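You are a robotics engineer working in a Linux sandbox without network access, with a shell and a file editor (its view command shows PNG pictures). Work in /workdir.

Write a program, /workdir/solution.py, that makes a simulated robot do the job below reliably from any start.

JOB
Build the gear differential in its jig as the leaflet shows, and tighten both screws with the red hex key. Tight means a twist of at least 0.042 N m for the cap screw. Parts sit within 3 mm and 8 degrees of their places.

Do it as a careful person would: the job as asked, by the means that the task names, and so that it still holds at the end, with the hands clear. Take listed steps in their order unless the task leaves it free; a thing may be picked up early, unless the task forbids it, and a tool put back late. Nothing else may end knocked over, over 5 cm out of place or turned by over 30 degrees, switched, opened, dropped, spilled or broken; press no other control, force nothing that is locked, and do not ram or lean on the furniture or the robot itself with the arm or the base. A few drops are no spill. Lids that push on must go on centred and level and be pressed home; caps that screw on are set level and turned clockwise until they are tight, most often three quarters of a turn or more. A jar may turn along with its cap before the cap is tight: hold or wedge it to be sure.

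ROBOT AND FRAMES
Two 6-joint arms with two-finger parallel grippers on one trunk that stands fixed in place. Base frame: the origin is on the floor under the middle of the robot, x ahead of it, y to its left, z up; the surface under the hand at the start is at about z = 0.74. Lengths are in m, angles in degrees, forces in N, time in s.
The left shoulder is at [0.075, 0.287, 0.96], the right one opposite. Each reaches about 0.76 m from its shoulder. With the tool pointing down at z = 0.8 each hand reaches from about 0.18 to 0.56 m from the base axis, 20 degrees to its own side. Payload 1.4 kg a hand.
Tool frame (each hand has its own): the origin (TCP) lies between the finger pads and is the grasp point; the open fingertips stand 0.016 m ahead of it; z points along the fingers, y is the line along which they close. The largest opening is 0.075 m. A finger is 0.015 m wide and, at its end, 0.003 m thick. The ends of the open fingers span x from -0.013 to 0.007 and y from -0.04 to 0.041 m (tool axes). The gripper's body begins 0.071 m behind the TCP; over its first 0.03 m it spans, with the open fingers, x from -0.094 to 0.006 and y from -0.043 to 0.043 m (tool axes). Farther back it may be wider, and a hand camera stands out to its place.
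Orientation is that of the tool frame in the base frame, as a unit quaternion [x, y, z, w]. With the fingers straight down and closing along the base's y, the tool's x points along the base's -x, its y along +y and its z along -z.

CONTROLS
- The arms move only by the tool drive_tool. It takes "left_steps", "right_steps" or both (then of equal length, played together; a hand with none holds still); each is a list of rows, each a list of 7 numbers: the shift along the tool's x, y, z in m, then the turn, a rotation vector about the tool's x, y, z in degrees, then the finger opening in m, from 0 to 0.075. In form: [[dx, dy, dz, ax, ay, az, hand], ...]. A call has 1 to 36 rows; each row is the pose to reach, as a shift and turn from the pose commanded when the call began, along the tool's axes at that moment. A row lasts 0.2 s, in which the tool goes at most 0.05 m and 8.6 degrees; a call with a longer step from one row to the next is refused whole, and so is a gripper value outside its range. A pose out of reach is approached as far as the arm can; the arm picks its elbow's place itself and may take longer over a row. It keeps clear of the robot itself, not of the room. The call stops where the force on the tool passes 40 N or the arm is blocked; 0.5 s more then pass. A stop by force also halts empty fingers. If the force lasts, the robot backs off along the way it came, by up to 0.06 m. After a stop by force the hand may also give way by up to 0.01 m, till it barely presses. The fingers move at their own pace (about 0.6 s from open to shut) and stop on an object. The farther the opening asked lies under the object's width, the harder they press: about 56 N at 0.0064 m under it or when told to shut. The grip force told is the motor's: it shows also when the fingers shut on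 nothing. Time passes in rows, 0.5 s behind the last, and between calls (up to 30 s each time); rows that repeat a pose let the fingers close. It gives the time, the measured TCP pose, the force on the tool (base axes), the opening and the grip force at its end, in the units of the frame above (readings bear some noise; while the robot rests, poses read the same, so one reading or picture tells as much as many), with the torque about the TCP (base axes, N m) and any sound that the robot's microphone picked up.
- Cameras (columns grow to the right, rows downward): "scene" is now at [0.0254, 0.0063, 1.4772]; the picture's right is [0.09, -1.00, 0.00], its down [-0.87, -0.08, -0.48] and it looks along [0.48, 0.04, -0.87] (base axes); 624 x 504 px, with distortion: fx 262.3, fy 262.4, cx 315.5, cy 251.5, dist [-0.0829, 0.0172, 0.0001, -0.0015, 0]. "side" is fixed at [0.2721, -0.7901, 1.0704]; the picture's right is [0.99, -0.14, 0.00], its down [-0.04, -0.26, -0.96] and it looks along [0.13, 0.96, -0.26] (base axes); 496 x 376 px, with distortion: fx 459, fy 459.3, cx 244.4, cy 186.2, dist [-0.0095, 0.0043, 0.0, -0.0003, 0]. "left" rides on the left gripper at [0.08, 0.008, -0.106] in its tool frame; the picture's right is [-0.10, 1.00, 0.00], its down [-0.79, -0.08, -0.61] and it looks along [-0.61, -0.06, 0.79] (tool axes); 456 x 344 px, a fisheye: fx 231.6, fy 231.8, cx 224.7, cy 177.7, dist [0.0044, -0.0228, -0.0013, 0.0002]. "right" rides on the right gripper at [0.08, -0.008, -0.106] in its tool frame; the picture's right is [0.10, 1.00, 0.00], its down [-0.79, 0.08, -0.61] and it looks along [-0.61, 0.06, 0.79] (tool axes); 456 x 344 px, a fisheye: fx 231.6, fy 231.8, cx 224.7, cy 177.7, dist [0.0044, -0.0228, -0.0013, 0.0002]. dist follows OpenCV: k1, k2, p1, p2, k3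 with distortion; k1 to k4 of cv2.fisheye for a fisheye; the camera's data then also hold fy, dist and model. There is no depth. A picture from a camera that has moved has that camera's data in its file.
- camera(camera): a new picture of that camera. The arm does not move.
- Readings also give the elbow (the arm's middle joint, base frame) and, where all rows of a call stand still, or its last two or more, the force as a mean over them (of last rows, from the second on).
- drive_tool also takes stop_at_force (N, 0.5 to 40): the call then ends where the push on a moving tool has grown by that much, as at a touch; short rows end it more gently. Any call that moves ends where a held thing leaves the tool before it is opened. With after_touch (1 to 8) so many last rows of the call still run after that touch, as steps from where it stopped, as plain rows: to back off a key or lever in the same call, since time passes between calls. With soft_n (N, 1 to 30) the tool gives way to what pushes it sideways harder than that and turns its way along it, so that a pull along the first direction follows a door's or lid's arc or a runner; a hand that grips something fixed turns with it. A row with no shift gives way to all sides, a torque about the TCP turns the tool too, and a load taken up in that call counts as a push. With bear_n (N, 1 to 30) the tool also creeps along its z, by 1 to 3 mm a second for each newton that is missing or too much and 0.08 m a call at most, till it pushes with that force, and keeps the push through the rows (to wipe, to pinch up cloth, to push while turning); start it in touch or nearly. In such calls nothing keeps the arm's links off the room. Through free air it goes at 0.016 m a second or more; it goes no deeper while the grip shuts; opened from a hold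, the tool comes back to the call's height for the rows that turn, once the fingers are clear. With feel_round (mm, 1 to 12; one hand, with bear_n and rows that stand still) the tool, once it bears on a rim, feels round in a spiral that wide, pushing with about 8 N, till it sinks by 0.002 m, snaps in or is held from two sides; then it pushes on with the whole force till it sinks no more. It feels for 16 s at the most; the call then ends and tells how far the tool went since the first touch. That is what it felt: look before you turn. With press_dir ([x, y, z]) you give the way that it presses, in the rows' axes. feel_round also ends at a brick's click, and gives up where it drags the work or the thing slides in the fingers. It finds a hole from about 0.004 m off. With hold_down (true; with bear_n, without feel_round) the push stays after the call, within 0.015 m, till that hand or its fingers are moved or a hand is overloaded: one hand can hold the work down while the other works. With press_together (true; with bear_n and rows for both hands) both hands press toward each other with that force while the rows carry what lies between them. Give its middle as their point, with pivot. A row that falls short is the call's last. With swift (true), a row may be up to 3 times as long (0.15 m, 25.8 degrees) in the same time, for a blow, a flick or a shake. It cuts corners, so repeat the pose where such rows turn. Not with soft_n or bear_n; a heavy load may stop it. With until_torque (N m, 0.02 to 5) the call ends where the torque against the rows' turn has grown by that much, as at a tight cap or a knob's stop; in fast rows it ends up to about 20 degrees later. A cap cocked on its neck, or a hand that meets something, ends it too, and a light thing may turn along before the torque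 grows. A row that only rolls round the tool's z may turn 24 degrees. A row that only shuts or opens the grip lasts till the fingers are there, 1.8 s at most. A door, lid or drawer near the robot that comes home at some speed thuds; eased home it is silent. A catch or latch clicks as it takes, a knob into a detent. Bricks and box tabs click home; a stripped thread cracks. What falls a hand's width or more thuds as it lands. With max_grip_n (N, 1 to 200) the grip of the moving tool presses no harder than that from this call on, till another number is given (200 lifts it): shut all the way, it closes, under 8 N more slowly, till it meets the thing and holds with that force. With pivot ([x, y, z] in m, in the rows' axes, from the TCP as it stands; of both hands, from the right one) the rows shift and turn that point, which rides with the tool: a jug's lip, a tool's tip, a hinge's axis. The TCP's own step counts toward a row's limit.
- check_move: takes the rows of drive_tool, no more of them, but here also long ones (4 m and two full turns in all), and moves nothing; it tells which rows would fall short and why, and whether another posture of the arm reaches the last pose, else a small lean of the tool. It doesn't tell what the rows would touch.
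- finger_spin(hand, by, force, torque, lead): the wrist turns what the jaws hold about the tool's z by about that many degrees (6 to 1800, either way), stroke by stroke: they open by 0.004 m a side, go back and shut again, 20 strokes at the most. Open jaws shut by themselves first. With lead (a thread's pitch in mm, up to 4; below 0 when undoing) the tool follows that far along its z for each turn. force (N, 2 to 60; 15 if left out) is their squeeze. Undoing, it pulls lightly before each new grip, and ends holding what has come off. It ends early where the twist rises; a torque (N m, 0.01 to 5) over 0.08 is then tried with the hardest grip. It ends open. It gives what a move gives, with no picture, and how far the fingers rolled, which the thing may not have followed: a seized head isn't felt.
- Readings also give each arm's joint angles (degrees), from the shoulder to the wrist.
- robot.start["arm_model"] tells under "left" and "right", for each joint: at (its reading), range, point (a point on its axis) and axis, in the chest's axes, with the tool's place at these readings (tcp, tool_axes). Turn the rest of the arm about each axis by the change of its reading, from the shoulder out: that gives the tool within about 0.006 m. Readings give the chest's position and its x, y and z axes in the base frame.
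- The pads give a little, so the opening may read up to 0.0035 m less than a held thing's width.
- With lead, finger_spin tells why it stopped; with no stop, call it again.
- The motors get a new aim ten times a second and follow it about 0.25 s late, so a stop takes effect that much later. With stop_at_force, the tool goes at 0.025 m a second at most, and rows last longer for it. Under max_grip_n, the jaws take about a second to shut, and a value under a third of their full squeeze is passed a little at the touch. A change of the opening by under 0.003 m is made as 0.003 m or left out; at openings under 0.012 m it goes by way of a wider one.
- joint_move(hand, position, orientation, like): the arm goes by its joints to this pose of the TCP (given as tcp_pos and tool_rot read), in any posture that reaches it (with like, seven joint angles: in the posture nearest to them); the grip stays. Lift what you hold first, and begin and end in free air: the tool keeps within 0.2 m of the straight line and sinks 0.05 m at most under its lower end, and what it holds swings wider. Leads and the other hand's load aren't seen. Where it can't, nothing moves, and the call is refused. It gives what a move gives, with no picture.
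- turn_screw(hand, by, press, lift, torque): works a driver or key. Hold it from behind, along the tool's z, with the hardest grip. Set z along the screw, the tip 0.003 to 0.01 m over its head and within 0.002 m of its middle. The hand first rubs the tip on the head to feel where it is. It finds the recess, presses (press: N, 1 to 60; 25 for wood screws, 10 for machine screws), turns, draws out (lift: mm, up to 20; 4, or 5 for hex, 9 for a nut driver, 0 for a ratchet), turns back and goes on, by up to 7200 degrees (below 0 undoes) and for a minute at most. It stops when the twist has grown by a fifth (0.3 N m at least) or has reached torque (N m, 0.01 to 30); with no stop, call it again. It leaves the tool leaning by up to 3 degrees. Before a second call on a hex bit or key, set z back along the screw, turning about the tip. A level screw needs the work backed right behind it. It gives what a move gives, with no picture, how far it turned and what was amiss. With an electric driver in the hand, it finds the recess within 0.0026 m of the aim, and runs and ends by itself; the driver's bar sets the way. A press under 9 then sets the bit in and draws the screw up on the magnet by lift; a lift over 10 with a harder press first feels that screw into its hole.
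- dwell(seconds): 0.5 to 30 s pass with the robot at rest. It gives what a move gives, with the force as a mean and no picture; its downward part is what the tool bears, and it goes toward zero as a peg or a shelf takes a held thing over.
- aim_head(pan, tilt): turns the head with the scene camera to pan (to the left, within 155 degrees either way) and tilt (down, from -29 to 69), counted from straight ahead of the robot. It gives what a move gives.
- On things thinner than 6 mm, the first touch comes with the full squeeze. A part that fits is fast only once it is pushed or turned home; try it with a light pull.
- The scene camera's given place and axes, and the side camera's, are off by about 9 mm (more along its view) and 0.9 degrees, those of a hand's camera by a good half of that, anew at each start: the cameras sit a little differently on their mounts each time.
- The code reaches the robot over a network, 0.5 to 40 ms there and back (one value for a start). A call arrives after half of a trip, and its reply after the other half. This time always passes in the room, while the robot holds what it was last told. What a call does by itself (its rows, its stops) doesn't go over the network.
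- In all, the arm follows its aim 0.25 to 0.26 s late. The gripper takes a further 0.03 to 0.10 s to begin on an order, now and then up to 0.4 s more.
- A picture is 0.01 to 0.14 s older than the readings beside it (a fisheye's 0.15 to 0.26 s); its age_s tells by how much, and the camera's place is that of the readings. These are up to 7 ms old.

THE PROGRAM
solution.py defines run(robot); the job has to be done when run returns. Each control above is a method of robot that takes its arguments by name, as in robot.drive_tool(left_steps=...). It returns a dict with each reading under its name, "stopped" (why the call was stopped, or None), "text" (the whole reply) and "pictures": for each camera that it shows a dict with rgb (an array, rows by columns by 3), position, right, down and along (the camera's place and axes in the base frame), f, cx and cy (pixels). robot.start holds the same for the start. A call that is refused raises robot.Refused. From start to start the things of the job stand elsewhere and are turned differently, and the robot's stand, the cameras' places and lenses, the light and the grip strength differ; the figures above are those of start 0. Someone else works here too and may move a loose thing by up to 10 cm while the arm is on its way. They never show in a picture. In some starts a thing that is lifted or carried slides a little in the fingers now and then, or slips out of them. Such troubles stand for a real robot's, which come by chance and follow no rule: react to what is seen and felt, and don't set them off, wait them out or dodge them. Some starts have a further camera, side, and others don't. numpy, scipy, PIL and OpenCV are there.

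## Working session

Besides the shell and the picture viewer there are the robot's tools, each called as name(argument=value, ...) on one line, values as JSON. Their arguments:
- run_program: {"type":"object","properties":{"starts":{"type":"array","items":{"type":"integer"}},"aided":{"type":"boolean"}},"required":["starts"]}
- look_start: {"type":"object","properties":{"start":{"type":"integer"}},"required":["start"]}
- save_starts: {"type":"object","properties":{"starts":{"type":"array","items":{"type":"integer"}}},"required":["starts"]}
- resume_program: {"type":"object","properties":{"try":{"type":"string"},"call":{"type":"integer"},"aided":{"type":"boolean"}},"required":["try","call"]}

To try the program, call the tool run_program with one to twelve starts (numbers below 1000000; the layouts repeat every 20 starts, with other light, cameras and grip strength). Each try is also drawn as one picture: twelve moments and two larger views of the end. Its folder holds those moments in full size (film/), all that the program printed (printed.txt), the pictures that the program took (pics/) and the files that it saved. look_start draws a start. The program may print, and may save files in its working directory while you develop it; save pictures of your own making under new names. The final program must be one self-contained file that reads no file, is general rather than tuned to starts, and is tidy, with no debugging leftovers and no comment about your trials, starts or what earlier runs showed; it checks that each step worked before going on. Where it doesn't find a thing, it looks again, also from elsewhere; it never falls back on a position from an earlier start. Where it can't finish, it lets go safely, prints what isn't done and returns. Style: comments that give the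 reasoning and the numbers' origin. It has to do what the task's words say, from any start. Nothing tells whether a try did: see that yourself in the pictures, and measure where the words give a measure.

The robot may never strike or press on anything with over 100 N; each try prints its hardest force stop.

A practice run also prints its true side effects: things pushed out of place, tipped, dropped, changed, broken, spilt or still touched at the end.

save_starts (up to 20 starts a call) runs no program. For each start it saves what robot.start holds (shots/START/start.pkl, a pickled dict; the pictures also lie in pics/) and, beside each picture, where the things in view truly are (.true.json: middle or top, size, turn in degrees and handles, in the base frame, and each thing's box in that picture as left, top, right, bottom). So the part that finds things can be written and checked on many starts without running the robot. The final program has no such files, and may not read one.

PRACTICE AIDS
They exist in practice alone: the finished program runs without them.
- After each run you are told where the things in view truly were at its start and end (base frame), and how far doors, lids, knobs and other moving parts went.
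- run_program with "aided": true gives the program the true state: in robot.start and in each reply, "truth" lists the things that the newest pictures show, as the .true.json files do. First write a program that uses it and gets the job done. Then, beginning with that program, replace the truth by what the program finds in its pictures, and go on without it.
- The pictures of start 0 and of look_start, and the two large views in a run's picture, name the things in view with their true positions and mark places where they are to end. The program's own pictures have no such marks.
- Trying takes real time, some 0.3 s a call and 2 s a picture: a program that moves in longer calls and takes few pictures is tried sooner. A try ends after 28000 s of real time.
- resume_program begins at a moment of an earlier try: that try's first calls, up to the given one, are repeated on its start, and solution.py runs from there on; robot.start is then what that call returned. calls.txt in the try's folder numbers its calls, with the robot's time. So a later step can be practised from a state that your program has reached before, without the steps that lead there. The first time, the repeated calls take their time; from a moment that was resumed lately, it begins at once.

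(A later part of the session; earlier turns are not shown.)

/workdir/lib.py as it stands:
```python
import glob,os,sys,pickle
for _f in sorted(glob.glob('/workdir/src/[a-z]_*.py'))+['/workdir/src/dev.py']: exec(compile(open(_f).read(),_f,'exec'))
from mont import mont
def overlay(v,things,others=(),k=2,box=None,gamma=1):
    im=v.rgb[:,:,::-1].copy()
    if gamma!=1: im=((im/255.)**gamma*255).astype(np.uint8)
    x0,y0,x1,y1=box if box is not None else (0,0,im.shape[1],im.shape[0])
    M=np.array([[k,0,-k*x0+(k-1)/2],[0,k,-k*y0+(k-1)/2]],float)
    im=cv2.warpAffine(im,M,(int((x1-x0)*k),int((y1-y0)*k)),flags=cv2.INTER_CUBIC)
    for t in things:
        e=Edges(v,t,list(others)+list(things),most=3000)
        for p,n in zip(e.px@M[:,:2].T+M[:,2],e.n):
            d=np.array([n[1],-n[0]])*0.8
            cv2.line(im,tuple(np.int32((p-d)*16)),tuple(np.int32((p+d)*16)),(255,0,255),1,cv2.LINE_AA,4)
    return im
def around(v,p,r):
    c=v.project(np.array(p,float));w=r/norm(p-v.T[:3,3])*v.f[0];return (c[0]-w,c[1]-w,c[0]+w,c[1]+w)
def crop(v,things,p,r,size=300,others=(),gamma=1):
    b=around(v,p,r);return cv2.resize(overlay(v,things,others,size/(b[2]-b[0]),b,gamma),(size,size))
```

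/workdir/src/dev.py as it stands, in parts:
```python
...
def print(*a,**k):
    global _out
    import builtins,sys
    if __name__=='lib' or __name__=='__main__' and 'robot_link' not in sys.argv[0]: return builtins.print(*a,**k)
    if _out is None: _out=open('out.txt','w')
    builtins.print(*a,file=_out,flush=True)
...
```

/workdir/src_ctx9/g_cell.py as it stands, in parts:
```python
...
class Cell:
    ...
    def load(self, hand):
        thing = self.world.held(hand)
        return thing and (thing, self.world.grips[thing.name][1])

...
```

```bash
cd /workdir; cat t27.py; cat tr.py; ls shots | head -50; ls runs | tail -5; ls runs/037_start103 | head -30
```

```text
# kinematic mock with rendered hand pictures: python3 t27.py LAYOUT [event:name ...]  events: slide drop move
import lib
from t23 import *
import builtins,traceback,time as _tm
G=lib.__dict__
class Mock:
    class Refused(Exception): pass
    def __init__(s,n,events):
        s.w=w=cell(n);s.start=w.robot.start;s.ev=events;s.rng=np.random.default_rng(n);s.H={h.name:h for h in w.hands}
        for h in w.hands: h.fix[:6]=s.rng.normal(0,.02,6);h.read(s.start)
        s.cmd={h.name:h.chain.fk(h.q) for h in w.hands};s.n=s.t=s.pics=0;s.truth={};s.held={};s.rays={};s.turn=0
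    def reply(s):
        r={'stopped':None,'text':''};s.n+=1
        for n,h in s.H.items():
            T=h.chain.fk(h.q)
            r.update({n+'_tcp_pos':T[:3,3],n+'_tool_rot':Rotation.from_matrix(T[:3,:3]).as_quat(),n+'_joint angles':h.chain.reading(h.q),n+'_ft_force':[0,0,0],n+'_wrist_torque':[0,0,0],n+'_opening':h.opening})
        return r
    def aim_head(s,**k): return s.reply()
    dwell=aim_head
    def camera(s,camera):
        p=dict(s.start['pictures'][camera]);s.pics+=1
        if camera!='scene':
            h=s.H[camera];v=View(p);v.T=np.eye(4)
            if camera not in s.rays: s.rays[camera]=v.rays(np.stack(np.meshgrid(np.arange(456),np.arange(260)),-1).reshape(-1,2))
            T=h.tool()@h.eye();im=np.zeros((344,456,3),np.float32)
            im[:260]=trace(s.w.world.scene(h)+s.w.walls,T[:3,3],s.rays[camera]@T[:3,:3].T)[1].reshape(260,456,3)
            p['rgb']=(cv2.GaussianBlur(im,(0,0),.9)+s.rng.normal(0,1.5,im.shape)).clip(0,255).astype(np.uint8)
        return {'pictures':{camera:p}}
    def joint_move(s,hand,position,like,orientation):
        s.cmd[hand]=frame(position,Rotation.from_quat(orientation).as_matrix());s.t+=1;return s.reply()
    def land(s,t,xy=None):
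        if xy is not None: t.T=lifted(t.T,np.r_[xy-t.centre()[:2],0])
        z=TABLE+.0078*any(s.w.things[m].distance(np.r_[t.centre()[:2],TABLE+.004])<0 for m in MARKS[1:]);t.T=lifted(t.T,z-lowest(t))
    def jaws(s,h,o):
        n=h.name;W=s.w
        if o==0 and n not in s.held:
            p=apply(h.tool(),[0,0,.008]);t=min((t for t in W.things.values() if t.name in HOLDS),key=lambda t:norm(apply(t.T,HOLDS[t.name].point)-p))
            if norm(apply(t.T,HOLDS[t.name].point)-p)<.016: s.held[n]=[t,inv(h.tool())@t.T,0];o=HOLDS[t.name].width-.001
        elif o==0: return
        elif n in s.held:
            t=s.held.pop(n)[0];hold=HOLDS[t.name]
            for nm in FITS:
                S=W.seat(nm)
                if KIND[nm]==KIND[t.name] and norm(S[:2,3]-t.T[:2,3])<.003 and S[2,2]*t.T[2,2]>.9:
                    builtins.print('MOCK seated',t.name,'as',nm,(gap(t.T,S)*SC).round(1));t.T=turned(S,S[:3,3],heading(t.T)-heading(S));break
            else:
                if t.name=='key': t.T=lifted(t.T,-.01)
                else:
                    if hold.tilt(t.T)<hold.sway+4: t.T=frame(t.T[:3,3],rz(heading(t.T))@hold.upright)
                    s.land(t)
        if abs(o-h.opening)>1e-5: h.opening,h.fingers=o,finger_shape(o)
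    def drive_tool(s,**k):
        ok=True
        for n,h in s.H.items():
            rows=k.get(n+'_steps')
            if not rows: continue
            assert len(rows)<=36
            for r in rows:
                T=s.cmd[n]@frame(r[:3],rot(np.array(r[3:6])*RAD));q=h.chain.ik(T)
                if q is None or (q<h.chain.lo-1e-3).any() or (q>h.chain.hi+1e-3).any(): ok=False;continue
                h.q=np.clip(h.q,q-h.BAND*.85,q+h.BAND*.85)
            s.cmd[n]=T;s.t+=.2*len(rows)+.5
            if n in s.held:
                e=s.held[n];t=e[0];e[2]+=1
                if e[2]==2 and 'slide:'+t.name in s.ev:
                    s.ev.remove('slide:'+t.name);e[1]=frame([.0015,0,.002],ry(6*RAD))@e[1];builtins.print('MOCK slide',t.name)
                t.T=h.tool()@e[1]
                if e[2]==2 and 'drop:'+t.name in s.ev:
                    s.ev.remove('drop:'+t.name);del s.held[n];h.opening=0.;h.fingers=finger_shape(0);builtins.print('MOCK drop',t.name)
                    t.T=frame(t.T[:3,3],rz(s.rng.uniform(0,6))@rx({'sun':72,'screw':84,'cup':90,'case':88,'key':90}.get(KIND[t.name],0)*RAD)@rz(0 if t.name!='key' else 0));s.land(t,s.w.free_spots(t.name)[0][:2])
            elif rows[-1][6]<.075:
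                for e in [e for e in s.ev if e.startswith('move:')]:
                    t=s.w.things[e[5:]]
                    if norm(t.centre()-h.tool()[:3,3])<.07 and s.w.done_==e[5:]:
                        s.ev.remove(e);s.land(t,s.w.free_spots(t.name)[0][:2]);builtins.print('MOCK move',t.name,t.centre())
            if 'max_grip_n' in k or rows[-1][6]>0: s.jaws(h,rows[-1][6])
        r=s.reply()
        if not ok: r['text']='out of reach'
        return r
m=Mock(int(sys.argv[1]),[e.replace('_',' ') for e in sys.argv[2:]]);W=m.w;W.table=np.array([[.12,-.65],[.85,-.65],[.85,.65],[.12,.65]])
G['level']=lambda *a:None;G['furniture']=lambda v:(W.table,[W.things[n].at(W.things[n].T.copy()) for n in MARKS],W.walls)
G['Hand'].STIFFNESS=1e9
def pr(*a,**k):
    t=' '.join(map(str,a));builtins.print(t[:200],flush=True)
    if t.startswith('   misses'): G['TIGHT']=-9 if float(t.split()[-1])>.7 and G['TIGHT']>0 else 1.1*RAD
G['print']=pr;G['dev_look']=G['dev_screw']=lambda *a:None
def thing(c,n,tag): builtins.print('THING',n,tag,min(((gap(c.things[n].T@frame(t.shape.mid),t.T@frame(t.shape.mid))*SC).round(1) for t in W.things.values() if KIND[t.name]==KIND[n]),key=lambda g:norm(g[:3])))
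G['dev_thing']=thing
def mark(c,n):
    L=['stock']+list(FITS)+[0];W.done_=L[L.index(n)+1] if n in L else 'bearing' if n=='key back' else 0
    builtins.print('== %s calls %d pics %d t %.0f cpu %.0f'%(n,m.n,m.pics,m.t,_tm.process_time()),flush=True)
G['dev_mark']=mark;W.done_=0
G['run'](m)
import json,glob,numpy as np,pickle
def truth(s):
    T=[]
    for c in ['scene','left','right','side']:
        try: d=json.load(open(f'shots/{s}/pics/000_{c}.true.json'))
        except: continue
        for t in d['things']:
            if not any(t['name']==u['name'] and t['centre']==u['centre'] for u in T): T.append(t)
    return T
if __name__=='__main__':
  from collections import defaultdict
  D=defaultdict(list)
  for s in range(20):
    for t in truth(s): D[t['name']].append((s,t))
  for n,l in D.items():
    print('==',n, set(tuple(t['size']) for s,t in l))
    print('; '.join('%d:(%d,%d,%d) y%d t%d'%(s,*[round(1000*x) for x in t['centre']],t['yaw'],t['tilt']) for s,t in l))
  for s in range(20):
    d=pickle.load(open(f'shots/{s}/start.pkl','rb'))
    print(s,d['left_tcp_pos'],d['right_tcp_pos'],d['chest position'],d['head pan, tilt'],{c:(p['rgb'].shape[:2],p['f']) for c,p in d['pictures'].items()})
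0
1
10
11
12
13
14
15
16
17
18
19
2
3
4
5
6
7
8
9
037_start109
037_start111
037_start113
037_start118
037_start119
calls.txt
cp_bearing.pkl
cp_case.pkl
cp_cross.pkl
cp_cup.pkl
cp_first_screw.pkl
cp_first_screw_tight.pkl
cp_gasket.pkl
cp_key_back.pkl
cp_lower_sun.pkl
cp_ring.pkl
cp_second_screw.pkl
cp_second_screw_tight.pkl
cp_stock.pkl
cp_upper_sun.pkl
film
film.png
log.pkl
out.txt
pics
printed.txt
solution.py
v
```

```bash
cd /workdir; cat src/j_handle.py
```

```text
# ---------------------------------------------------------------------------- taking parts

class Hold:
    """A way to hold a part: the point between the pads (mm along its axis), the width there, and how far the
    fingertips reach past that point; the squeeze, and the closing directions that work (degrees).

    Let go on the table within `sway` degrees of upright the part rights itself (below 0: it can't stand); it lies
    at a tilt of `lying`. A part that the closing jaws turn square is `span` wide before.
    """

    def __init__(self, height, width, past, sway=0, lying=90, force=200, turns=range(0, 360, 15), flip=False, span=0):
        self.point, self.width, self.past, self.span = height * MM * Z, width * MM, past * MM, max(span, width) * MM
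        self.sway, self.lying, self.force, self.turns = sway, lying, force, turns
        self.upright = rx(math.pi) if flip else np.eye(3)
        self.eased = max(self.width + 0.006, 0.014)  # the opening that lets go; under 12 mm the jaws swing wider

    def grip(self, turn, lean, depth=1.0, side=0.0):
        """The tool in the part's frame; `depth` scales the reach past the point, `side` (mm) moves it off the middle."""
        R = self.upright @ pointing([0, 0, 0], turn, lean)[:3, :3]
        return frame(self.point, R) @ frame([side * MM, 0, depth * self.past - 0.016])

    def tilt(self, R):
        """By how many degrees a part turned by R is off upright."""
        return math.acos(np.clip(R[2, :3] @ self.upright[:, 2], -1, 1)) / RAD

    def has(self, opening):
        """Whether the jaws' reading fits this part; the pads give by up to 2 mm."""
        return -0.003 < opening - self.width < 0.0015


HOLDS = {"case": Hold(31, 54, 8, 8), "lower sun": Hold(32, 28, 4.5, 0, 72),
         "cross": Hold(4.7, 27.8, 2.2, 25, turns=range(0, 360, 90)), "upper sun": Hold(9, 8, 8, 15, 108, flip=True),
         "gasket": Hold(0.75, 54.2, 2.5, 25, force=6), "ring": Hold(16.5, 19.4, 5, 20),
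         "first screw": Hold(16, 6.6, 3, 0, 84), "second screw": Hold(16, 6.6, 3, 0, 84),
         "key": Hold(86, 13.2, 20, -9, turns=(0, 180)), "bearing": Hold(4.5, 31.8, 3.5, 25), "cup": Hold(12, 16, 6, 15)}
TWISTED_KEY = Hold(86, 13.2, 20, -9, turns=(-15, 15, 165, 195), span=29)  # it turns freely in its holder
FALLEN_KEY = Hold(86, 54.5, 5, -9, turns=(90, 270))  # lying flat, only the ends of its handle are free
SHANK = Hold(6, 3.4, 4, -9, 45, flip=True)  # a screw that stands on its head is let go aslant, so that it topples
HANDLE = Shape([box("red", 77, 95.4, 57.3, 16)], 6)  # the key's handle with a margin round it

# Where the full hold has no room, shallower ones and ones by a fingertip's corner may do: depth, side and cost.
VARIANTS = ((1, 0, 0), (0.6, 0, 0.8), (0.6, -3, 1.1), (0.6, 3, 1.1), (0.3, 0, 1.7), (0.3, -3.5, 2), (0.3, 3.5, 2))
SHAKY = 24 * RAD  # with its elbow bent by less, the arm does not come to rest after a small step
LEANS = [*range(-130, -50, 10), *range(-50, 51, 5), *range(60, 131, 10)]

# `grip` is the tool in the part's frame, `opening` the jaws' on the way there, `place` where the part is to go.
Plan = collections.namedtuple("Plan", "cost hand hold grip opening place")


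def hold_for(thing):
    if thing.name == "key" and thing.T[2, 2] < 0.7:
        return FALLEN_KEY
    return SHANK if thing.name in SCREWS and thing.T[2, 2] < -0.7 else HOLDS[thing.name]


def backed(T, by):
    """The tool's pose T drawn back half upward and half along itself, square to the closing line."""
    way = Z - T[:3, 2]
    return lifted(T, by * unit(way - (way @ T[:3, 1]) * T[:3, 1]))


def likelier(view, old, new, scene):
    """Whether a picture's colours side with a thing's new pose wherever the old one would look different."""
    px = view.project(np.concatenate([apply(t.T, t.shape.skin) for t in (old, new)]))
    px = np.stack(np.meshgrid(*np.linspace(px.min(0), px.max(0), 70).T), -1).reshape(-1, 2)
    px, rest = px[view.usable(px)], [t for t in scene if t.name != old.name]
    a, b = (trace([t] + rest, view.T[:3, 3], view.rays(px))[1] for t in (old, new))
    differ = norm(a - b, axis=1) > 60
    if differ.sum() < 40:
        return False
    seen = view.sample(px[differ])
    likelier.last = differ.sum(), (norm(seen - b[differ], axis=1) < norm(seen - a[differ], axis=1)).mean()  #dev
    return (norm(seen - b[differ], axis=1) < norm(seen - a[differ], axis=1)).mean() > 0.55


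def sliding(thing, tool, point):
    """The covariance of a thing's pose if it may have slid between the pads and turned about its `point` there."""
    axes = np.kron(np.eye(2), tool[:3, :3])
    axes[:3, 3:] = np.cross(tool[:3, :3].T, thing.centre() - apply(thing.T, point)).T
    return axes @ spread([1.5, 0.2, 2], [0.4, 4, 0.4]) @ axes.T


def slid(view, thing, tool, scene):
    """The pose and its covariance if a picture shows that a thing has slid between the pads, else None."""
    axes, before = np.kron(np.eye(2), tool[:3, :3]), agreement([Edges(view, thing, scene)])
    for size in (1, 2.5) if before < 0.3 else (1,):
        trial = thing.at(thing.T)
        slip = axes @ spread([1.5 * size, 0.3, 2 * size], [1, 5 * size, 1]) @ axes.T + spread([0, 0, 2 * size], 0)
        after, cov = fit_thing(trial, [view], scene, slip)
        likelier.last = None  #dev
        sure = after > max(0.35, before + 0.15) and likelier(view, thing, trial, scene)
        if after > before + 0.1 or before < 0.3: print("   watch %.2f %.2f" % (before, after), (gap(trial.T, thing.T) * SC).round(1), likelier.last, "SLIP" * bool(sure))  #dev
        if sure:
            return trial.T, cov
    return None


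def crept(view, earlier, key, hand):
    """The key's pose and its covariance if it has slid between the pads since an earlier picture, else None.

    Little but the plain handle shows, so the two pictures' redness is matched there, not its edges.
    """
    px = np.stack(np.indices(view.free.shape)[::-1], -1)[::2, ::2].reshape(-1, 2).astype(float)
    px, tool, pivot = px[view.usable(px)], hand.tool(), apply(key.T, hand.hold.point)
    rays = view.rays(px)
    depth, _, which = trace([Thing("handle", HANDLE, key.T), hand.body()[0]], view.T[:3, 3], rays)
    px, pts = px[which == 0], (view.T[:3, 3] + depth[:, None] * rays)[which == 0]
    if len(px) < 30:
        return None
    ways = np.broadcast_arrays(tool[:3, 0], tool[:3, 2], np.cross(tool[:3, 1], pts - pivot))
    flow = np.stack([view.project(pts + 1e-5 * way) - px for way in ways], -1) / 1e-5

    def redness(picture, at):
        red, green, _ = picture.sample(at[None], 1.2)[0].T
        return ((red - green) / (red + green + 20)).clip(0.1, 0.45)

    d, before, info = np.zeros(3), redness(earlier, px), np.diag(np.array([2 * MM, 2 * MM, 4 * RAD]) ** -2)
    for _ in range(12):
        at = px + flow @ d
        slope = np.stack([redness(view, at + step) - redness(view, at - step) for step in 0.5 * np.eye(2)], -1)
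        J, r = np.einsum("ni,nij->nj", slope, flow), before - redness(view, at)
        w = 1 / (1 + (r / 0.04) ** 2) / 0.03 ** 2
        d += np.linalg.solve(J.T @ (J * w[:, None]) + info, J.T @ (w * r) - info @ d)
    if np.mean((flow @ d) ** 2) > 0.6 ** 2: print("   crept %.2f" % np.mean((flow @ d) ** 2) ** 0.5, (d * [1e3, 1e3, 57.3]).round(1), len(px))  #dev
    # Changing light shifts the match by up to 0.8 pixels.
    if np.mean((flow @ d) ** 2) < 1.3 ** 2:
        return None
    T = frame(pivot + tool[:3, :3] @ [d[0], 0, d[1]], rot(d[2] * tool[:3, 1])) @ frame(-pivot) @ key.T
    return T, sliding(key, tool, hand.hold.point) * 0.4 ** 2


class Handler(Stock):
    """Plans grips, picks parts up with them, and puts them down."""

    def __init__(self, robot):
        super().__init__(robot)
        self.homes, self.tried = {}, []

    def strain(self, hand, T, *more):
        """How awkward a working pose is for the arm, from 0; infinite if it or one of `more` is out of reach."""
        q = hand.joints_for(T, 5 * RAD)
        others = [hand.joints_for(pose, 4 * RAD) for pose in more] if q is not None else [None]
        if any(other is None for other in others):
            return math.inf
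        spare = np.minimum(q - hand.chain.lo, hand.chain.hi - q)
        spare[0], spare[2] = spare[0] + 10 * RAD, min(joints[2] for joints in [q] + others) - hand.chain.crank - 18 * RAD
        shaky = (max(0, SHAKY + 6 * RAD - q[2] + hand.chain.crank) / (4 * RAD)) ** 2
        return np.maximum(0, 1 - spare / (25 * RAD)) ** 2 @ [1, 1, 1.3, 1, 1, 1] + 0.1 * abs(q[5]) + 0.3 * abs(q[4]) + shaky

    def crowding(self, hand, T, fingers, name):
        """How close a working pose comes to other things than the named one, from 0 to 2.3; infinite if it touches."""
        q = hand.joints_for(T, 2 * RAD)
        room = -1 if q is None else self.room(hand, q, fingers, None, (name, "left", "right"), far=0.009)
        return 1.5 * (math.exp(-room / 0.0025) + math.exp(-room / 0.0007)) if room > 0.0003 else math.inf

    def plan(self, thing, hold, uses):
        """The cheapest Plan for taking a thing with a hold, or None.

        `uses(hand, grip)` lists what the job can do with a grip, each as its cost and the thing's pose at its place.
        Reach is quickly checked and room slowly, so room is checked in the order of the other costs.
        """
        options, best, least = [], None, 2.0
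        for hand, lean, turn in itertools.product(self.hands, LEANS, hold.turns):
            grip = hold.grip(turn, lean)
            T = thing.T @ grip
            if T[2, 2] < -0.4 and abs(T[2, 1]) < 0.62:
                cost = self.strain(hand, T, backed(T, 0.05), lifted(T, 0.04)) + abs(lean) / 25 + 2 * (1 + T[2, 2])
                # A way that was tried before has failed, so one at least 25 degrees from it is preferred.
                cost += sum(1.5 for who, R in self.tried if who is hand and (R * T[:3, :3]).sum() > 2.8)
                options += [(cost + more + variant[2], hand, (turn, lean, *variant[:2]), place)
                            for more, place in (uses(hand, grip) if cost < math.inf else ()) for variant in VARIANTS]
        openings = {min(0.075, max(0.014, hold.span + gap)): cost for gap, cost in ((0.016, 0), (0.009, 0.3))}
        swept = {opening: finger_shape(hold.width, opening) for opening in [*openings, hold.eased]}
        loose, takes, leaves = finger_shape(hold.span + 0.003), {}, {}

        def taking(hand, T):
            fingers, palm, _ = hand.body(T, loose)
            if apart(fingers, thing, 0.002) > 0.0001 and apart(palm, thing, 0.005) > 0.004:
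                for opening, cost in openings.items():
                    cost += self.crowding(hand, T, swept[opening], thing.name)
                    if cost < math.inf and self.crowding(hand, backed(T, 0.016), swept[opening], thing.name) < math.inf:
                        yield cost, opening

        for cost, hand, way, place in sorted(options, key=lambda option: option[0]):
            if best and cost + 0.6 * least > best.cost:
                break
            grip = hold.grip(*way)
            if (hand, way) not in takes:
                takes[hand, way] = min(taking(hand, thing.T @ grip), default=(math.inf, None))
            tight, opening = takes[hand, way]
            if opening:
                key = hand, *(place @ grip).round(4).ravel()
                if key not in leaves:
                    leaves[key] = self.crowding(hand, place @ grip, swept[hold.eased], thing.name)
                tight += leaves[key]
                least = min(least, tight)
                if cost + tight < (best.cost if best else math.inf):
                    best = Plan(cost + tight, hand, hold, grip, opening, place)
        return best

    def placing(self, places, rise):
        """The `uses` for `plan` when a thing is to come down from `rise` above to any of some poses."""
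        rated = {}

        def uses(hand, grip):
            for place in places:
                T = place @ grip
                key = hand, *T.round(4).ravel()
                if key not in rated:
                    rated[key] = self.strain(hand, T, lifted(T, rise))
                if rated[key] < math.inf:
                    yield rated[key], place
        return uses

    def free_spots(self, name):
        """Three bare places on the table, as far from other things as may be, that both hands reach well."""
        xy = np.stack(np.meshgrid(np.arange(0.25, 0.52, 0.02), np.arange(-0.16, 0.17, 0.02)), -1).reshape(-1, 2)
        xy = xy[within(self.table, xy, 0.05)]
        pts = np.c_[xy, np.full(len(xy), TABLE + 0.005)]
        clear = np.min([norm(xy[:, None] - apply(t.T, t.shape.skin[::3])[:, :2], axis=2).min(1)
                        for t in [*self.things.values(), *self.walls] if t.name != name], 0)
        clear[np.min([self.things[mark].distance(pts) for mark in MARKS], 0) < 0] = 0
        cost = 6 * np.exp(-clear / 0.035) + [sum(min(1.5, self.strain(
            hand, pointing(p + 0.04 * Z, bearing(hand.chain.base, p)))) for hand in self.hands) for p in pts]
        spots = []
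        for _ in range(3):
            spots.append(pts[cost.argmin()])
            cost += 9 * (norm(pts - spots[-1], axis=1) < 0.09)
        return spots

    def resting(self, thing, hold, most=4):
        """The `uses` for `plan` when a thing is to be put on a free spot: upright if that can be done, else lying."""
        spots, rated = self.free_spots(thing.name), {}

        def rest(spot, roll, pitch, grip):
            T = pointing(spot, roll, pitch) @ inv(grip)
            return lifted(T, np.r_[(spot - thing.at(T).centre())[:2], TABLE - lowest(thing.at(T))])

        def ways(hand, grip):
            for pitch in range(-60, 61, 5):
                tilt = hold.tilt(pointing(Z, 0, pitch) @ inv(grip))
                cost = tilt / 25 + 3 * (hold.sway == 0) if tilt < hold.sway + 2.6 else 5 if abs(tilt - hold.lying) < 8 else None
                for i, roll in itertools.product(range(len(spots)), range(0, 360, 20)) if cost is not None else ():
                    T = rest(spots[i], roll, pitch, grip) @ grip
                    yield cost + 0.7 * i + 2 * (1 + T[2, 2]) + self.strain(hand, T, lifted(T, 0.04), backed(T, 0.04)), i, roll, pitch, tilt > 35

        def uses(hand, grip):
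            key = hand, *(grip[2, :3]).round(3)
            if key not in rated:
                # The best ways, upright and lying, of each 40 degrees of turn, as the room may rule some out.
                found = sorted(way for way in ways(hand, grip) if way[0] < math.inf)
                rated[key] = [way for lying in (False, True) for way in sorted(
                    {(way[1], way[2] // 40): way for way in found[::-1] if way[4] == lying}.values())[:most]]
            return [(cost, rest(spots[i], roll, pitch, grip)) for cost, i, roll, pitch, _ in rated[key]]
        return uses

    def confirm(self, hand, thing):
        score = self.look(hand, thing).scores[thing.name]
        if score is not None and score < 0.13:
            raise Trouble(f"the {thing.name} is no longer where it was")

    def take(self, thing, plan):
        """Picks a thing up and lifts it clear of whatever it stood in."""
        _, hand, hold, grip, opening, _ = plan
        dev_plan(thing, plan)  #dev
        allow, near = np.r_[0.7 * MM, 0.7 * MM, 1.0 * MM, [1.5 * RAD] * 3], min(hold.past, 0.01) + 0.014
        self.park(self.other(hand))
        hand.jaws, hand.hold = opening, hold
        self.tried.append((hand, (thing.T @ grip)[:3, :3]))
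        self.travel(hand, backed(thing.T @ grip, 0.045))
        self.confirm(hand, thing)
        hand.slide(backed(thing.T @ grip, near))
        self.confirm(hand, thing)
        hand.settle(backed(thing.T @ grip, near), thing.centre(), allow * [2, 2, 4, 1, 1, 1], 3)
        hand.slide(backed(thing.T @ grip, 0.002), 0.008)
        for _ in range(2):
            self.look(hand, thing)
            hand.settle(thing.T @ grip, apply(thing.T, hold.point), allow)
        if thing.name in SCREWS and abs(thing.T[2, 2]) < 0.7:
            # Fingertips a millimetre too high would squeeze a lying screw out downward, so they go down to the table.
            hand.touch_down(thing.centre(), lowest(hand.body()[0]) - lowest(thing), 1)
        hand.grip(0, hold.force)
        print("gripped", hand.opening, (gap(hand.tool(), thing.T @ grip) * SC).round(1))  #dev
        self.homes[thing.name], self.sightings[thing.name] = thing.T.copy(), []
        for board in MARKS[1:]:
            self.world.loosen(self.things[board], spread([0.2, 0.2, 0], [0, 0, 0.1]))
        if not hold.has(hand.opening):
            hand.grip(opening)
            self.world.loosen(thing, spread(1.5, 3))
            raise Trouble(f"the grip on the {thing.name} failed")

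        # The pads centre the part and square it; a round one keeps its turn about its own axis.
        held = inv(hand.tool()) @ thing.T
        point, axis, square = apply(held, hold.point), held[:3, 2], len(hold.turns) <= 4
        turn = np.cross(held[:3, :3] @ (grip[:3, 1].round() if square else grip[:3, 1]), Y)
        turn -= (turn @ axis) * axis * (not square)
        thing.T = hand.tool() @ frame(point * [1, 0, 1], rot(turn)) @ frame(-point) @ held
        axes = np.kron(np.eye(2), hand.tool()[:3, :3])
        self.world.put(thing, axes @ spread([0.4, 0.5, 0.4], [1.5, 1, 1.5]) @ axes.T, hand)
        hand.seen = self.look(hand, *[thing] * (thing.name != "key"))
        hand.withdraw(lifted(hand.tool(), 0.048 if thing.name == "key" else 0.035))
        self.watch(hand, True)
        print("in hand", hand.opening, (gap(inv(hand.tool()) @ thing.T @ grip, np.eye(4)) * SC).round(1))  #dev

    def watch(self, hand, measure=False, view=None):
        """Checks in a picture, by default a new one, that the held part has not slid in the fingers.

        The hand's camera always sees the part from the same side, so its errors would add up from picture to
        picture; the part is measured anew only where it has plainly moved, or if that is asked for. Of the key
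        it sees only the handle, which tells too little of the tip.
        """
        thing = self.world.held(hand)
        if not hand.hold.has(hand.opening):
            raise Trouble(f"the {thing.name} has slipped out")
        view = view or self.look(hand)
        view.T, key = hand.tool() @ hand.eye(), thing.name == "key"
        moved = crept(view, hand.seen, thing, hand) if key else slid(view, thing, hand.tool(), self.world.scene(hand))
        if moved:
            thing.T, hand.unsure = moved[0], True
            self.world.put(thing, moved[1] + spread(0.2, 0.5), hand)
        elif measure and not key:
            self.world.measure(hand, view, thing, PRESENT)
        view.cache, hand.seen = {}, view

    def observe(self, hand, point, doubt=1):
        """Has the other hand look at the held part near `point`; the holding hand's camera can't tell its distance."""
        thing, other = self.world.held(hand), self.other(hand)
        self.watch(hand)
        if thing.name == "key":
            cov = sliding(thing, hand.tool(), hand.hold.point)
        else:
            ray, cov = unit(thing.centre() - (hand.tool() @ hand.eye())[:3, 3]), spread(0.4, [1, 1, 0.5])
            cov[:3, :3] += np.outer(ray, ray) * (2 * MM) ** 2
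        before = self.world.grips[thing.name][1]  #dev
        # Hands get closest side by side, so the part is viewed near the picture's edge.
        for course, slope in ((0, 20), (25, 35), (-25, 35)):
            self.world.loosen(thing, cov * doubt ** 2)
            views = self.behold(other, point, course, slope, 0.26, thing, across=-math.copysign(0.9, other.chain.base[1]))
            if views and (views[0].scores[thing.name] or 0) > 0.35:
                break
        self.watch(hand, True)
        print("   observed", (gap(thing.T, hand.tool() @ before) * SC).round(1), "at point", ((apply(thing.T @ inv(hand.tool() @ before), point) - point) * 1e3).round(1))  #dev
        self.park(other)
        hand.unsure = False

    def let_go(self, hand, T, cov, rise=0.04):
        """Opens the fingers, takes the part to be at T from now on, and draws the hand up."""
        thing = self.world.held(hand)
        for _ in range(3):
            hand.grip(hand.hold.eased)
            if hand.opening > hand.hold.eased - 0.0012:
                break
            # Fingertips that can't open are inside a bore and would lift what is round them, so they rise a little first.
            print("   blocked", hand.opening)  #dev
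            hand.grip(max(0, hand.hold.width - 0.004))
            hand.withdraw(lifted(hand.tool(), 0.003))
        thing.T, hand.unsure = T.copy(), False
        self.world.put(thing, cov)
        self.last_seen[thing.name] = thing.centre()
        hand.withdraw(backed(hand.tool(), rise))

    def set_down(self, hand, T):
        """Stands the held thing down at T, on the table or a board."""
        thing = self.world.held(hand)

        def goal(up):
            return lifted(T @ inv(self.world.grips[thing.name][1]), up)

        self.travel(hand, goal(0.035))
        self.watch(hand)
        hand.slide(goal(0.005), 0.01)
        self.watch(hand)
        hand.settle(goal(0.003), T[:3, 3], np.r_[3 * MM, 3 * MM, 1.5 * MM, [1.5 * RAD] * 3], 4)
        hand.touch_down(thing.centre(), lowest(thing) - lowest(thing.at(T)) + 0.001, 1)
        print("   set down", (gap(thing.T, T) * SC).round(1))  #dev
        self.let_go(hand, thing.T, spread(2, 5))

    def put_aside(self, hand, prospect=lambda thing: 0):
        """Puts the held thing on a free spot, or failing that where it was taken from.

        `prospect` tells the cost of going on from a place where the thing would be lying.
        """
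        thing, grip = self.world.held(hand), inv(self.load(hand)[1])
        fingers, best = finger_shape(hand.hold.width, hand.hold.eased), (40, self.homes[thing.name])
        for cost, T in self.resting(thing, hand.hold, 14)(hand, grip):
            cost += self.crowding(hand, T @ grip, fingers, thing.name)
            if hand.hold.tilt(T) > 55:
                cost += max(3, prospect(thing.at(T)) if cost + 3 < best[0] else 0)
            print("   rest", round(cost, 1), (T[:3, 3] * 1e3).round(), T[:3, 2].round(1))  #dev
            best = min(best, (cost, T), key=lambda rest: rest[0])
        self.set_down(hand, best[1])
```

```bash
cd /workdir; cat src/k_fit.py
```

```text
# ---------------------------------------------------------------------------- putting parts in

class Fit:
    """How a part sits on its base and gets there, in mm.

    `at` is its frame in the base's, `folds` the number of turns about its axis that are as good. It begins to
    engage at each of the `heights` over its seat, and is let go at `drop`, where the fingers would meet the case.
    `twist` (degrees) is how far it is wiggled if it does not go in, `push` (N) how hard it is pressed home.
    """

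    def __init__(self, base, at, folds, heights, drop=0, twist=0, push=0):
        self.base, self.at, self.folds, self.twist, self.push = base, at, folds, twist * RAD, push
        self.heights, self.drop = np.array(heights) * MM, drop * MM


ROUND = 24  # folds that stand for any turn
FITS = {"case": Fit("jig", spot(0, 0, 28.5, 90), 2, [14.3], twist=5),
        "lower sun": Fit("case", spot(0, 0, -10.3), ROUND, [29.8], 25.3),
        "cross": Fit("case", spot(0, 0, 31.5, 45), 4, [8.8], 5.8, 5),
        "upper sun": Fit("case", spot(0, 0, 73.3) @ frame(R=rx(math.pi)), ROUND, [3], 1.5),
        "gasket": Fit("case", spot(0, 0, 38.3), 4, [5.7], 3),
        "ring": Fit("case", spot(0, 0, 39.8), 4, [33.5, 4.2], twist=4),
        "first screw": Fit("ring", spot(PITCH / MM, 0, -2.3), ROUND, [9.5]),
        "second screw": Fit("ring", spot(PITCH / MM, 0, -2.3, 180), ROUND, [9.5]),
        "bearing": Fit("ring", spot(0, 0, 9.9), ROUND, [11.1], push=20),
        "cup": Fit("ring", spot(0, 0, 21.2), ROUND, [12.3], twist=35, push=15)}
GAP = 2.5 * MM  # a part is lined up this far over where it engages; heights are known to about a millimetre
# Where a part is offered, against the aim, while it does not go in: holes take it from about 0.5 mm off.
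OFFERS = [np.zeros(3)] * 2 + [rz((a + 40 * r) * RAD) @ X * r * MM for r in (0.7, 1.4) for a in (0, 180, 60, 240, 120, 300)]


class Fitter(Handler):
    """Puts the parts in, and checks each."""

    def __init__(self, robot):
        super().__init__(robot)
        self.fits, self.done = copy.deepcopy(FITS), []

    def seat(self, name, fold=0):
        """A part's place on its base as that is known now. The base stands level."""
        fit, base = self.fits[name], self.things[self.fits[name].base]
        T = frame(base.centre(), rz(heading(base.T))) @ frame(-base.shape.mid)
        return T @ fit.at @ frame(R=rz(2 * math.pi * fold / fit.folds))

    def headroom(self, name):
        """The height over its seat at which a part passes 15 mm over all that is built there."""
        seat = self.seat(name)
        top = max([TABLE] + [apply(t.T, t.shape.skin)[:, 2].max() for t in self.things.values()
                             if t.name in self.done and norm((t.centre() - seat[:3, 3])[:2]) < 0.06])
        return 0.015 + max(self.fits[name].heights[0] + GAP, top - lowest(self.things[name].at(seat)))

    def unsettle(self, turn=0.8):
        """Allows for the case's play in the jig, a millimetre and two or three degrees, after it was touched."""
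        for name in self.firm[len(MARKS):]:
            self.world.loosen(self.things[name], spread([0.5, 0.5, 0.05], [0.05, 0.05, turn]))

    def hover(self, hand, goal, foot, allow, height):
        """Brings the tool to `height` over the pose `goal`, on the arc along which touch_down will take it there.

        `foot` is the point of the held thing that has to be exact.
        """
        point = apply(goal @ self.load(hand)[1], foot)
        way = hand.downward(point)
        hand.settle(lifted(goal, way * height / way[2]), point + way * height / way[2], allow)

    def enter(self, hand, name, fold, height, floor):
        """Gets the held part started where it engages, at `height` over its seat, and takes it down to `floor`."""
        thing, fit = self.things[name], self.fits[name]
        foot = Z * (thing.shape.lo if thing.T[2, 2] > 0 else thing.shape.hi)
        allow = np.r_[0.3 * MM, 0.3 * MM, MM, RAD, RAD, (0.7 if 1 < fit.folds < ROUND else 3) * RAD]

        def goal(up):
            return lifted(self.seat(name, fold) @ inv(self.load(hand)[1]), offer + up * Z)

        def over():
            return thing.T[2, 3] - self.seat(name)[2, 3]

        for count, offer in enumerate(OFFERS):
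            hand.slide(goal(height + GAP + 0.002), 0.008, count == 0)
            hand.unsure |= count in (1, 8)
            for _ in range(2):
                self.watch(hand)
                if hand.unsure:
                    self.observe(hand, apply(thing.T, foot))
                    if name != "key" and hand.follow([goal(height + GAP)])[0, 2] - hand.chain.crank < SHAKY - 2 * RAD:
                        raise Trouble(f"the {name} sits askew in the fingers, and the arm would have to stretch too far")
                self.hover(hand, goal(height), foot, allow, GAP)
            print("   hover", count, (gap(thing.T, self.seat(name, fold)) * SC).round(1), end="")  #dev
            hand.touch_down(apply(thing.T, foot), over() - height + 0.0015, 1.5)
            print(" touch", (gap(thing.T, self.seat(name, fold)) * SC).round(1), end="")  #dev
            hand.slide(goal(floor - 0.001), 0.003, False)
            print(" down", (gap(thing.T, self.seat(name, fold)) * SC).round(1), hand.force)  #dev
            for start, end in ((0, 1), (1, 0), (0, -1), (-1, 0)) if fit.twist else ():
                if over() > floor + 0.0018:
                    hand.press_round(goal(floor), apply(thing.T, foot), start * fit.twist, end * fit.twist, 3)
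                    print("   twist", (gap(thing.T, self.seat(name, fold)) * SC).round(1), hand.force)  #dev
            self.unsettle()
            if over() < floor + 0.0018:
                return
        hand.withdraw(lifted(hand.tool(), 0.01))
        raise Trouble(f"the {name} does not go in")

    def insert(self, hand, name, fold):
        thing, fit = self.things[name], self.fits[name]
        self.travel(hand, lifted(self.seat(name, fold) @ inv(self.load(hand)[1]), self.headroom(name)))
        self.watch(hand, True)
        hand.unsure |= name == "key"
        for height in fit.heights:
            self.enter(hand, name, fold, height, max(fit.drop, height - 0.006))
        # Folds are alike, so the part's axes are now counted like its base's; a round part keeps its own.
        seat = self.seat(name)
        seat = turned(seat, seat[:3, 3], (heading(thing.T) - heading(seat)) * (fit.folds in (1, ROUND)))
        if fit.heights[-1] - 0.006 > fit.drop:
            hand.slide(lifted(hand.tool(), (seat - thing.T)[:3, 3] + (fit.drop - 0.001) * Z), 0.004, False)
        print("   home", (gap(thing.T, seat) * SC).round(1), hand.force)  #dev
        if name == "key" and thing.T[2, 3] > seat[2, 3] + fit.drop + 0.006:
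            raise Trouble("the key sticks high in its holder")
        if name in SCREWS:
            # A screw's tip tends to stay on the edge of the gasket's hole, 2.3 mm short of the thread.
            hand.stir(thing.T[:3, 3], 3, 3)
            print("   stirred", (gap(thing.T, seat) * SC).round(1), hand.force)  #dev
            hand.touch_down(thing.centre(), 0, 0)
        if fit.push:
            hand.touch_down(thing.centre(), 0, fit.push)
            print("   pushed", (gap(thing.T, seat) * SC).round(1), hand.force)  #dev
            hand.touch_down(thing.centre(), 0, 0)
        self.unsettle()
        self.let_go(hand, seat, spread([0.6, 0.6, 0.3], [0.3, 0.3, 1.5]), max(0.03, self.headroom(name) - fit.drop))

    def appraise(self, thing, views):
        """Fits a part that has been put in, at its seat and above. Returns the score, the part as fitted and its covariance."""
        # Only a screw's head shows, which tells nothing of its tilt; but a screw that leans has its head off.
        loose = spread(1.5, 0.01) if thing.name in SCREWS else spread([1.5, 1.5, 2], [5, 5, 3])
        scene, best = [t for t in self.things.values() if t is not thing], None
        for up in np.r_[0, 0.004:self.fits[thing.name].heights[0] + GAP:0.005]:
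            trial = thing.at(lifted(thing.T, up))
            score, cov = fit_thing(trial, views, scene, loose)
            print("   inspect %.0f: %.2f" % (up * 1e3, score), (gap(trial.T, thing.T) * SC).round(1), "off", ((trial.centre() - apply(self.seat(thing.name), thing.shape.mid)) * 1e3).round(1))  #dev
            # The fingers felt it go home, so another place has to fit clearly better.
            if not best or score > best[0] + 0.12:
                best = score, trial, cov
            if best[0] > 0.5:
                break
        return best

    def sits(self, thing):
        """Whether a part is at its seat, as far as the pictures can tell; one that rests on a dowel leans 6 degrees."""
        off = thing.centre() - apply(self.seat(thing.name), thing.shape.mid)
        if thing.name == "lower sun":
            return abs(off[2]) < 3.5 * MM  # little of it shows, but it gets that deep only with its shaft in the bore
        return (abs(off[2]) < 2.4 * MM and norm(off[:2]) < (2.2 if thing.name in SCREWS else 3.5) * MM
                and HOLDS[thing.name].tilt(thing.T) < (4.5 if thing.name in ("gasket", "ring") else 8))

    def inspect(self, hand, name):
        """Looks at a part that has been put in, from more sides if it seems amiss. Raises Trouble if it is."""
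        thing, views = self.things[name], []
        for turns in ((-40, 40), (0, 80, -80)):
            views += self.look_round(thing.centre(), turns, 20 if name == "lower sun" else 40, 0.18, thing, hand=hand)
            gone = [view.scores["case"] < 0.12 for view in views if "case" in view.scores]
            if name not in ("case", "key") and len(gone) > 1 and all(gone):
                raise Spoilt("the case has left the jig")
            score, trial, cov = self.appraise(thing, views)
            dev_thing(self, name, "placed")  #dev
            if score > 0.3 and self.sits(trial):
                return
        if score > 0.3:
            self.world.put(trial, cov + spread(0.5, 1))
            raise Trouble(f"the {name} does not sit right")
        # It can't be made out here; unless it turns up on the table, the fingers' word has to do.
        try:
            self.hunt(name)
        except Trouble:
            self.world.put(thing, spread(0.6, 1))
        else:
            raise Trouble(f"the {name} has fallen off")

    def fetch(self, name):
        """Takes a part so that it can be put in. Returns the hand and the fold of the seat.

        A part that lies awkwardly is first stood up on a free spot, unless it would hardly stay standing;
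        if it can't even be stood up from where it lies, it is laid down elsewhere.
        """
        fit = self.fits[name]

        def plans(thing):
            hold = hold_for(thing)
            direct = None if hold is SHANK else self.plan(thing, hold, self.placing(seats, self.headroom(name) - fit.drop))
            awkward = not direct or hold.sway > 0 and hold.tilt(thing.T) > 15 and abs(direct.grip[2, 2]) < math.cos(27 * RAD)
            detour = self.plan(thing, hold, self.resting(thing, hold)) if awkward and hold is not HOLDS["key"] else None
            return direct, None if direct and detour and hold.tilt(detour.place) > 45 else detour

        def prospect(thing):
            direct, detour = plans(thing)
            return detour.cost + 2 if detour else direct.cost if direct else 20

        for rounds_left in (3, 2, 1, 0):
            thing = self.study(name)
            if name in SCREWS:
                # One that was picked up lying is held from the side, where a finger would meet the ring first.
                fit.drop = 2.5 * MM * (thing.T[2, 2] < 0.7)
            seats = [lifted(self.seat(name, fold), fit.drop) for fold in range(fit.folds)]
            direct, detour = plans(thing)
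            if detour and rounds_left:
                self.take(thing, detour)
                self.tried.pop()
                self.put_aside(detour.hand, prospect)
            elif direct:
                self.take(thing, direct)
                return direct.hand, [seat is direct.place for seat in seats].index(True)
            else:
                break
        raise Trouble(f"no grip on the {name}")

    def put_in(self, name):
        hand, fold = self.fetch(name)
        self.insert(hand, name, fold)
        self.inspect(hand, name)
        if name in ("case", "ring"):
            self.firm.append(name)
```

```bash
cd /workdir; cat > /tmp/j.py <<'E'
import pickle,glob,re,numpy as np
import lib
for s in range(20):
    d=pickle.load(open(f'shots/{s}/start.pkl','rb'));print(s,d['left_tcp_pos'],d['right_tcp_pos'])
for r in sorted(glob.glob('runs/037*')):
    e=pickle.load(open(r+'/log.pkl','rb'))[2];print(r,e['left_tcp_pos'],e['right_tcp_pos'],[ (t['name'],t['centre']) for t in e['truth'] if 'jig' in t['name']])
E
PYTHONPATH=. python3 /tmp/j.py; grep -l layout runs/03*/out.txt | head
```

```text
Traceback (most recent call last):
  File "/tmp/j.py", line 2, in <module>
    import lib
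  File "/workdir/lib.py", line 2, in <module>
    for _f in sorted(glob.glob('/workdir/src/[a-z]_*.py'))+['/workdir/src/dev.py']: exec(compile(open(_f).read(),_f,'exec'))
                                                                                    ~~~~^^^^^^^^^^^^^^^^^^^^^^^^^^^^^^^^^^^^
  File "/workdir/src/a_base.py", line 7, in <module>
    import cv2
ModuleNotFoundError: No module named 'cv2'
```

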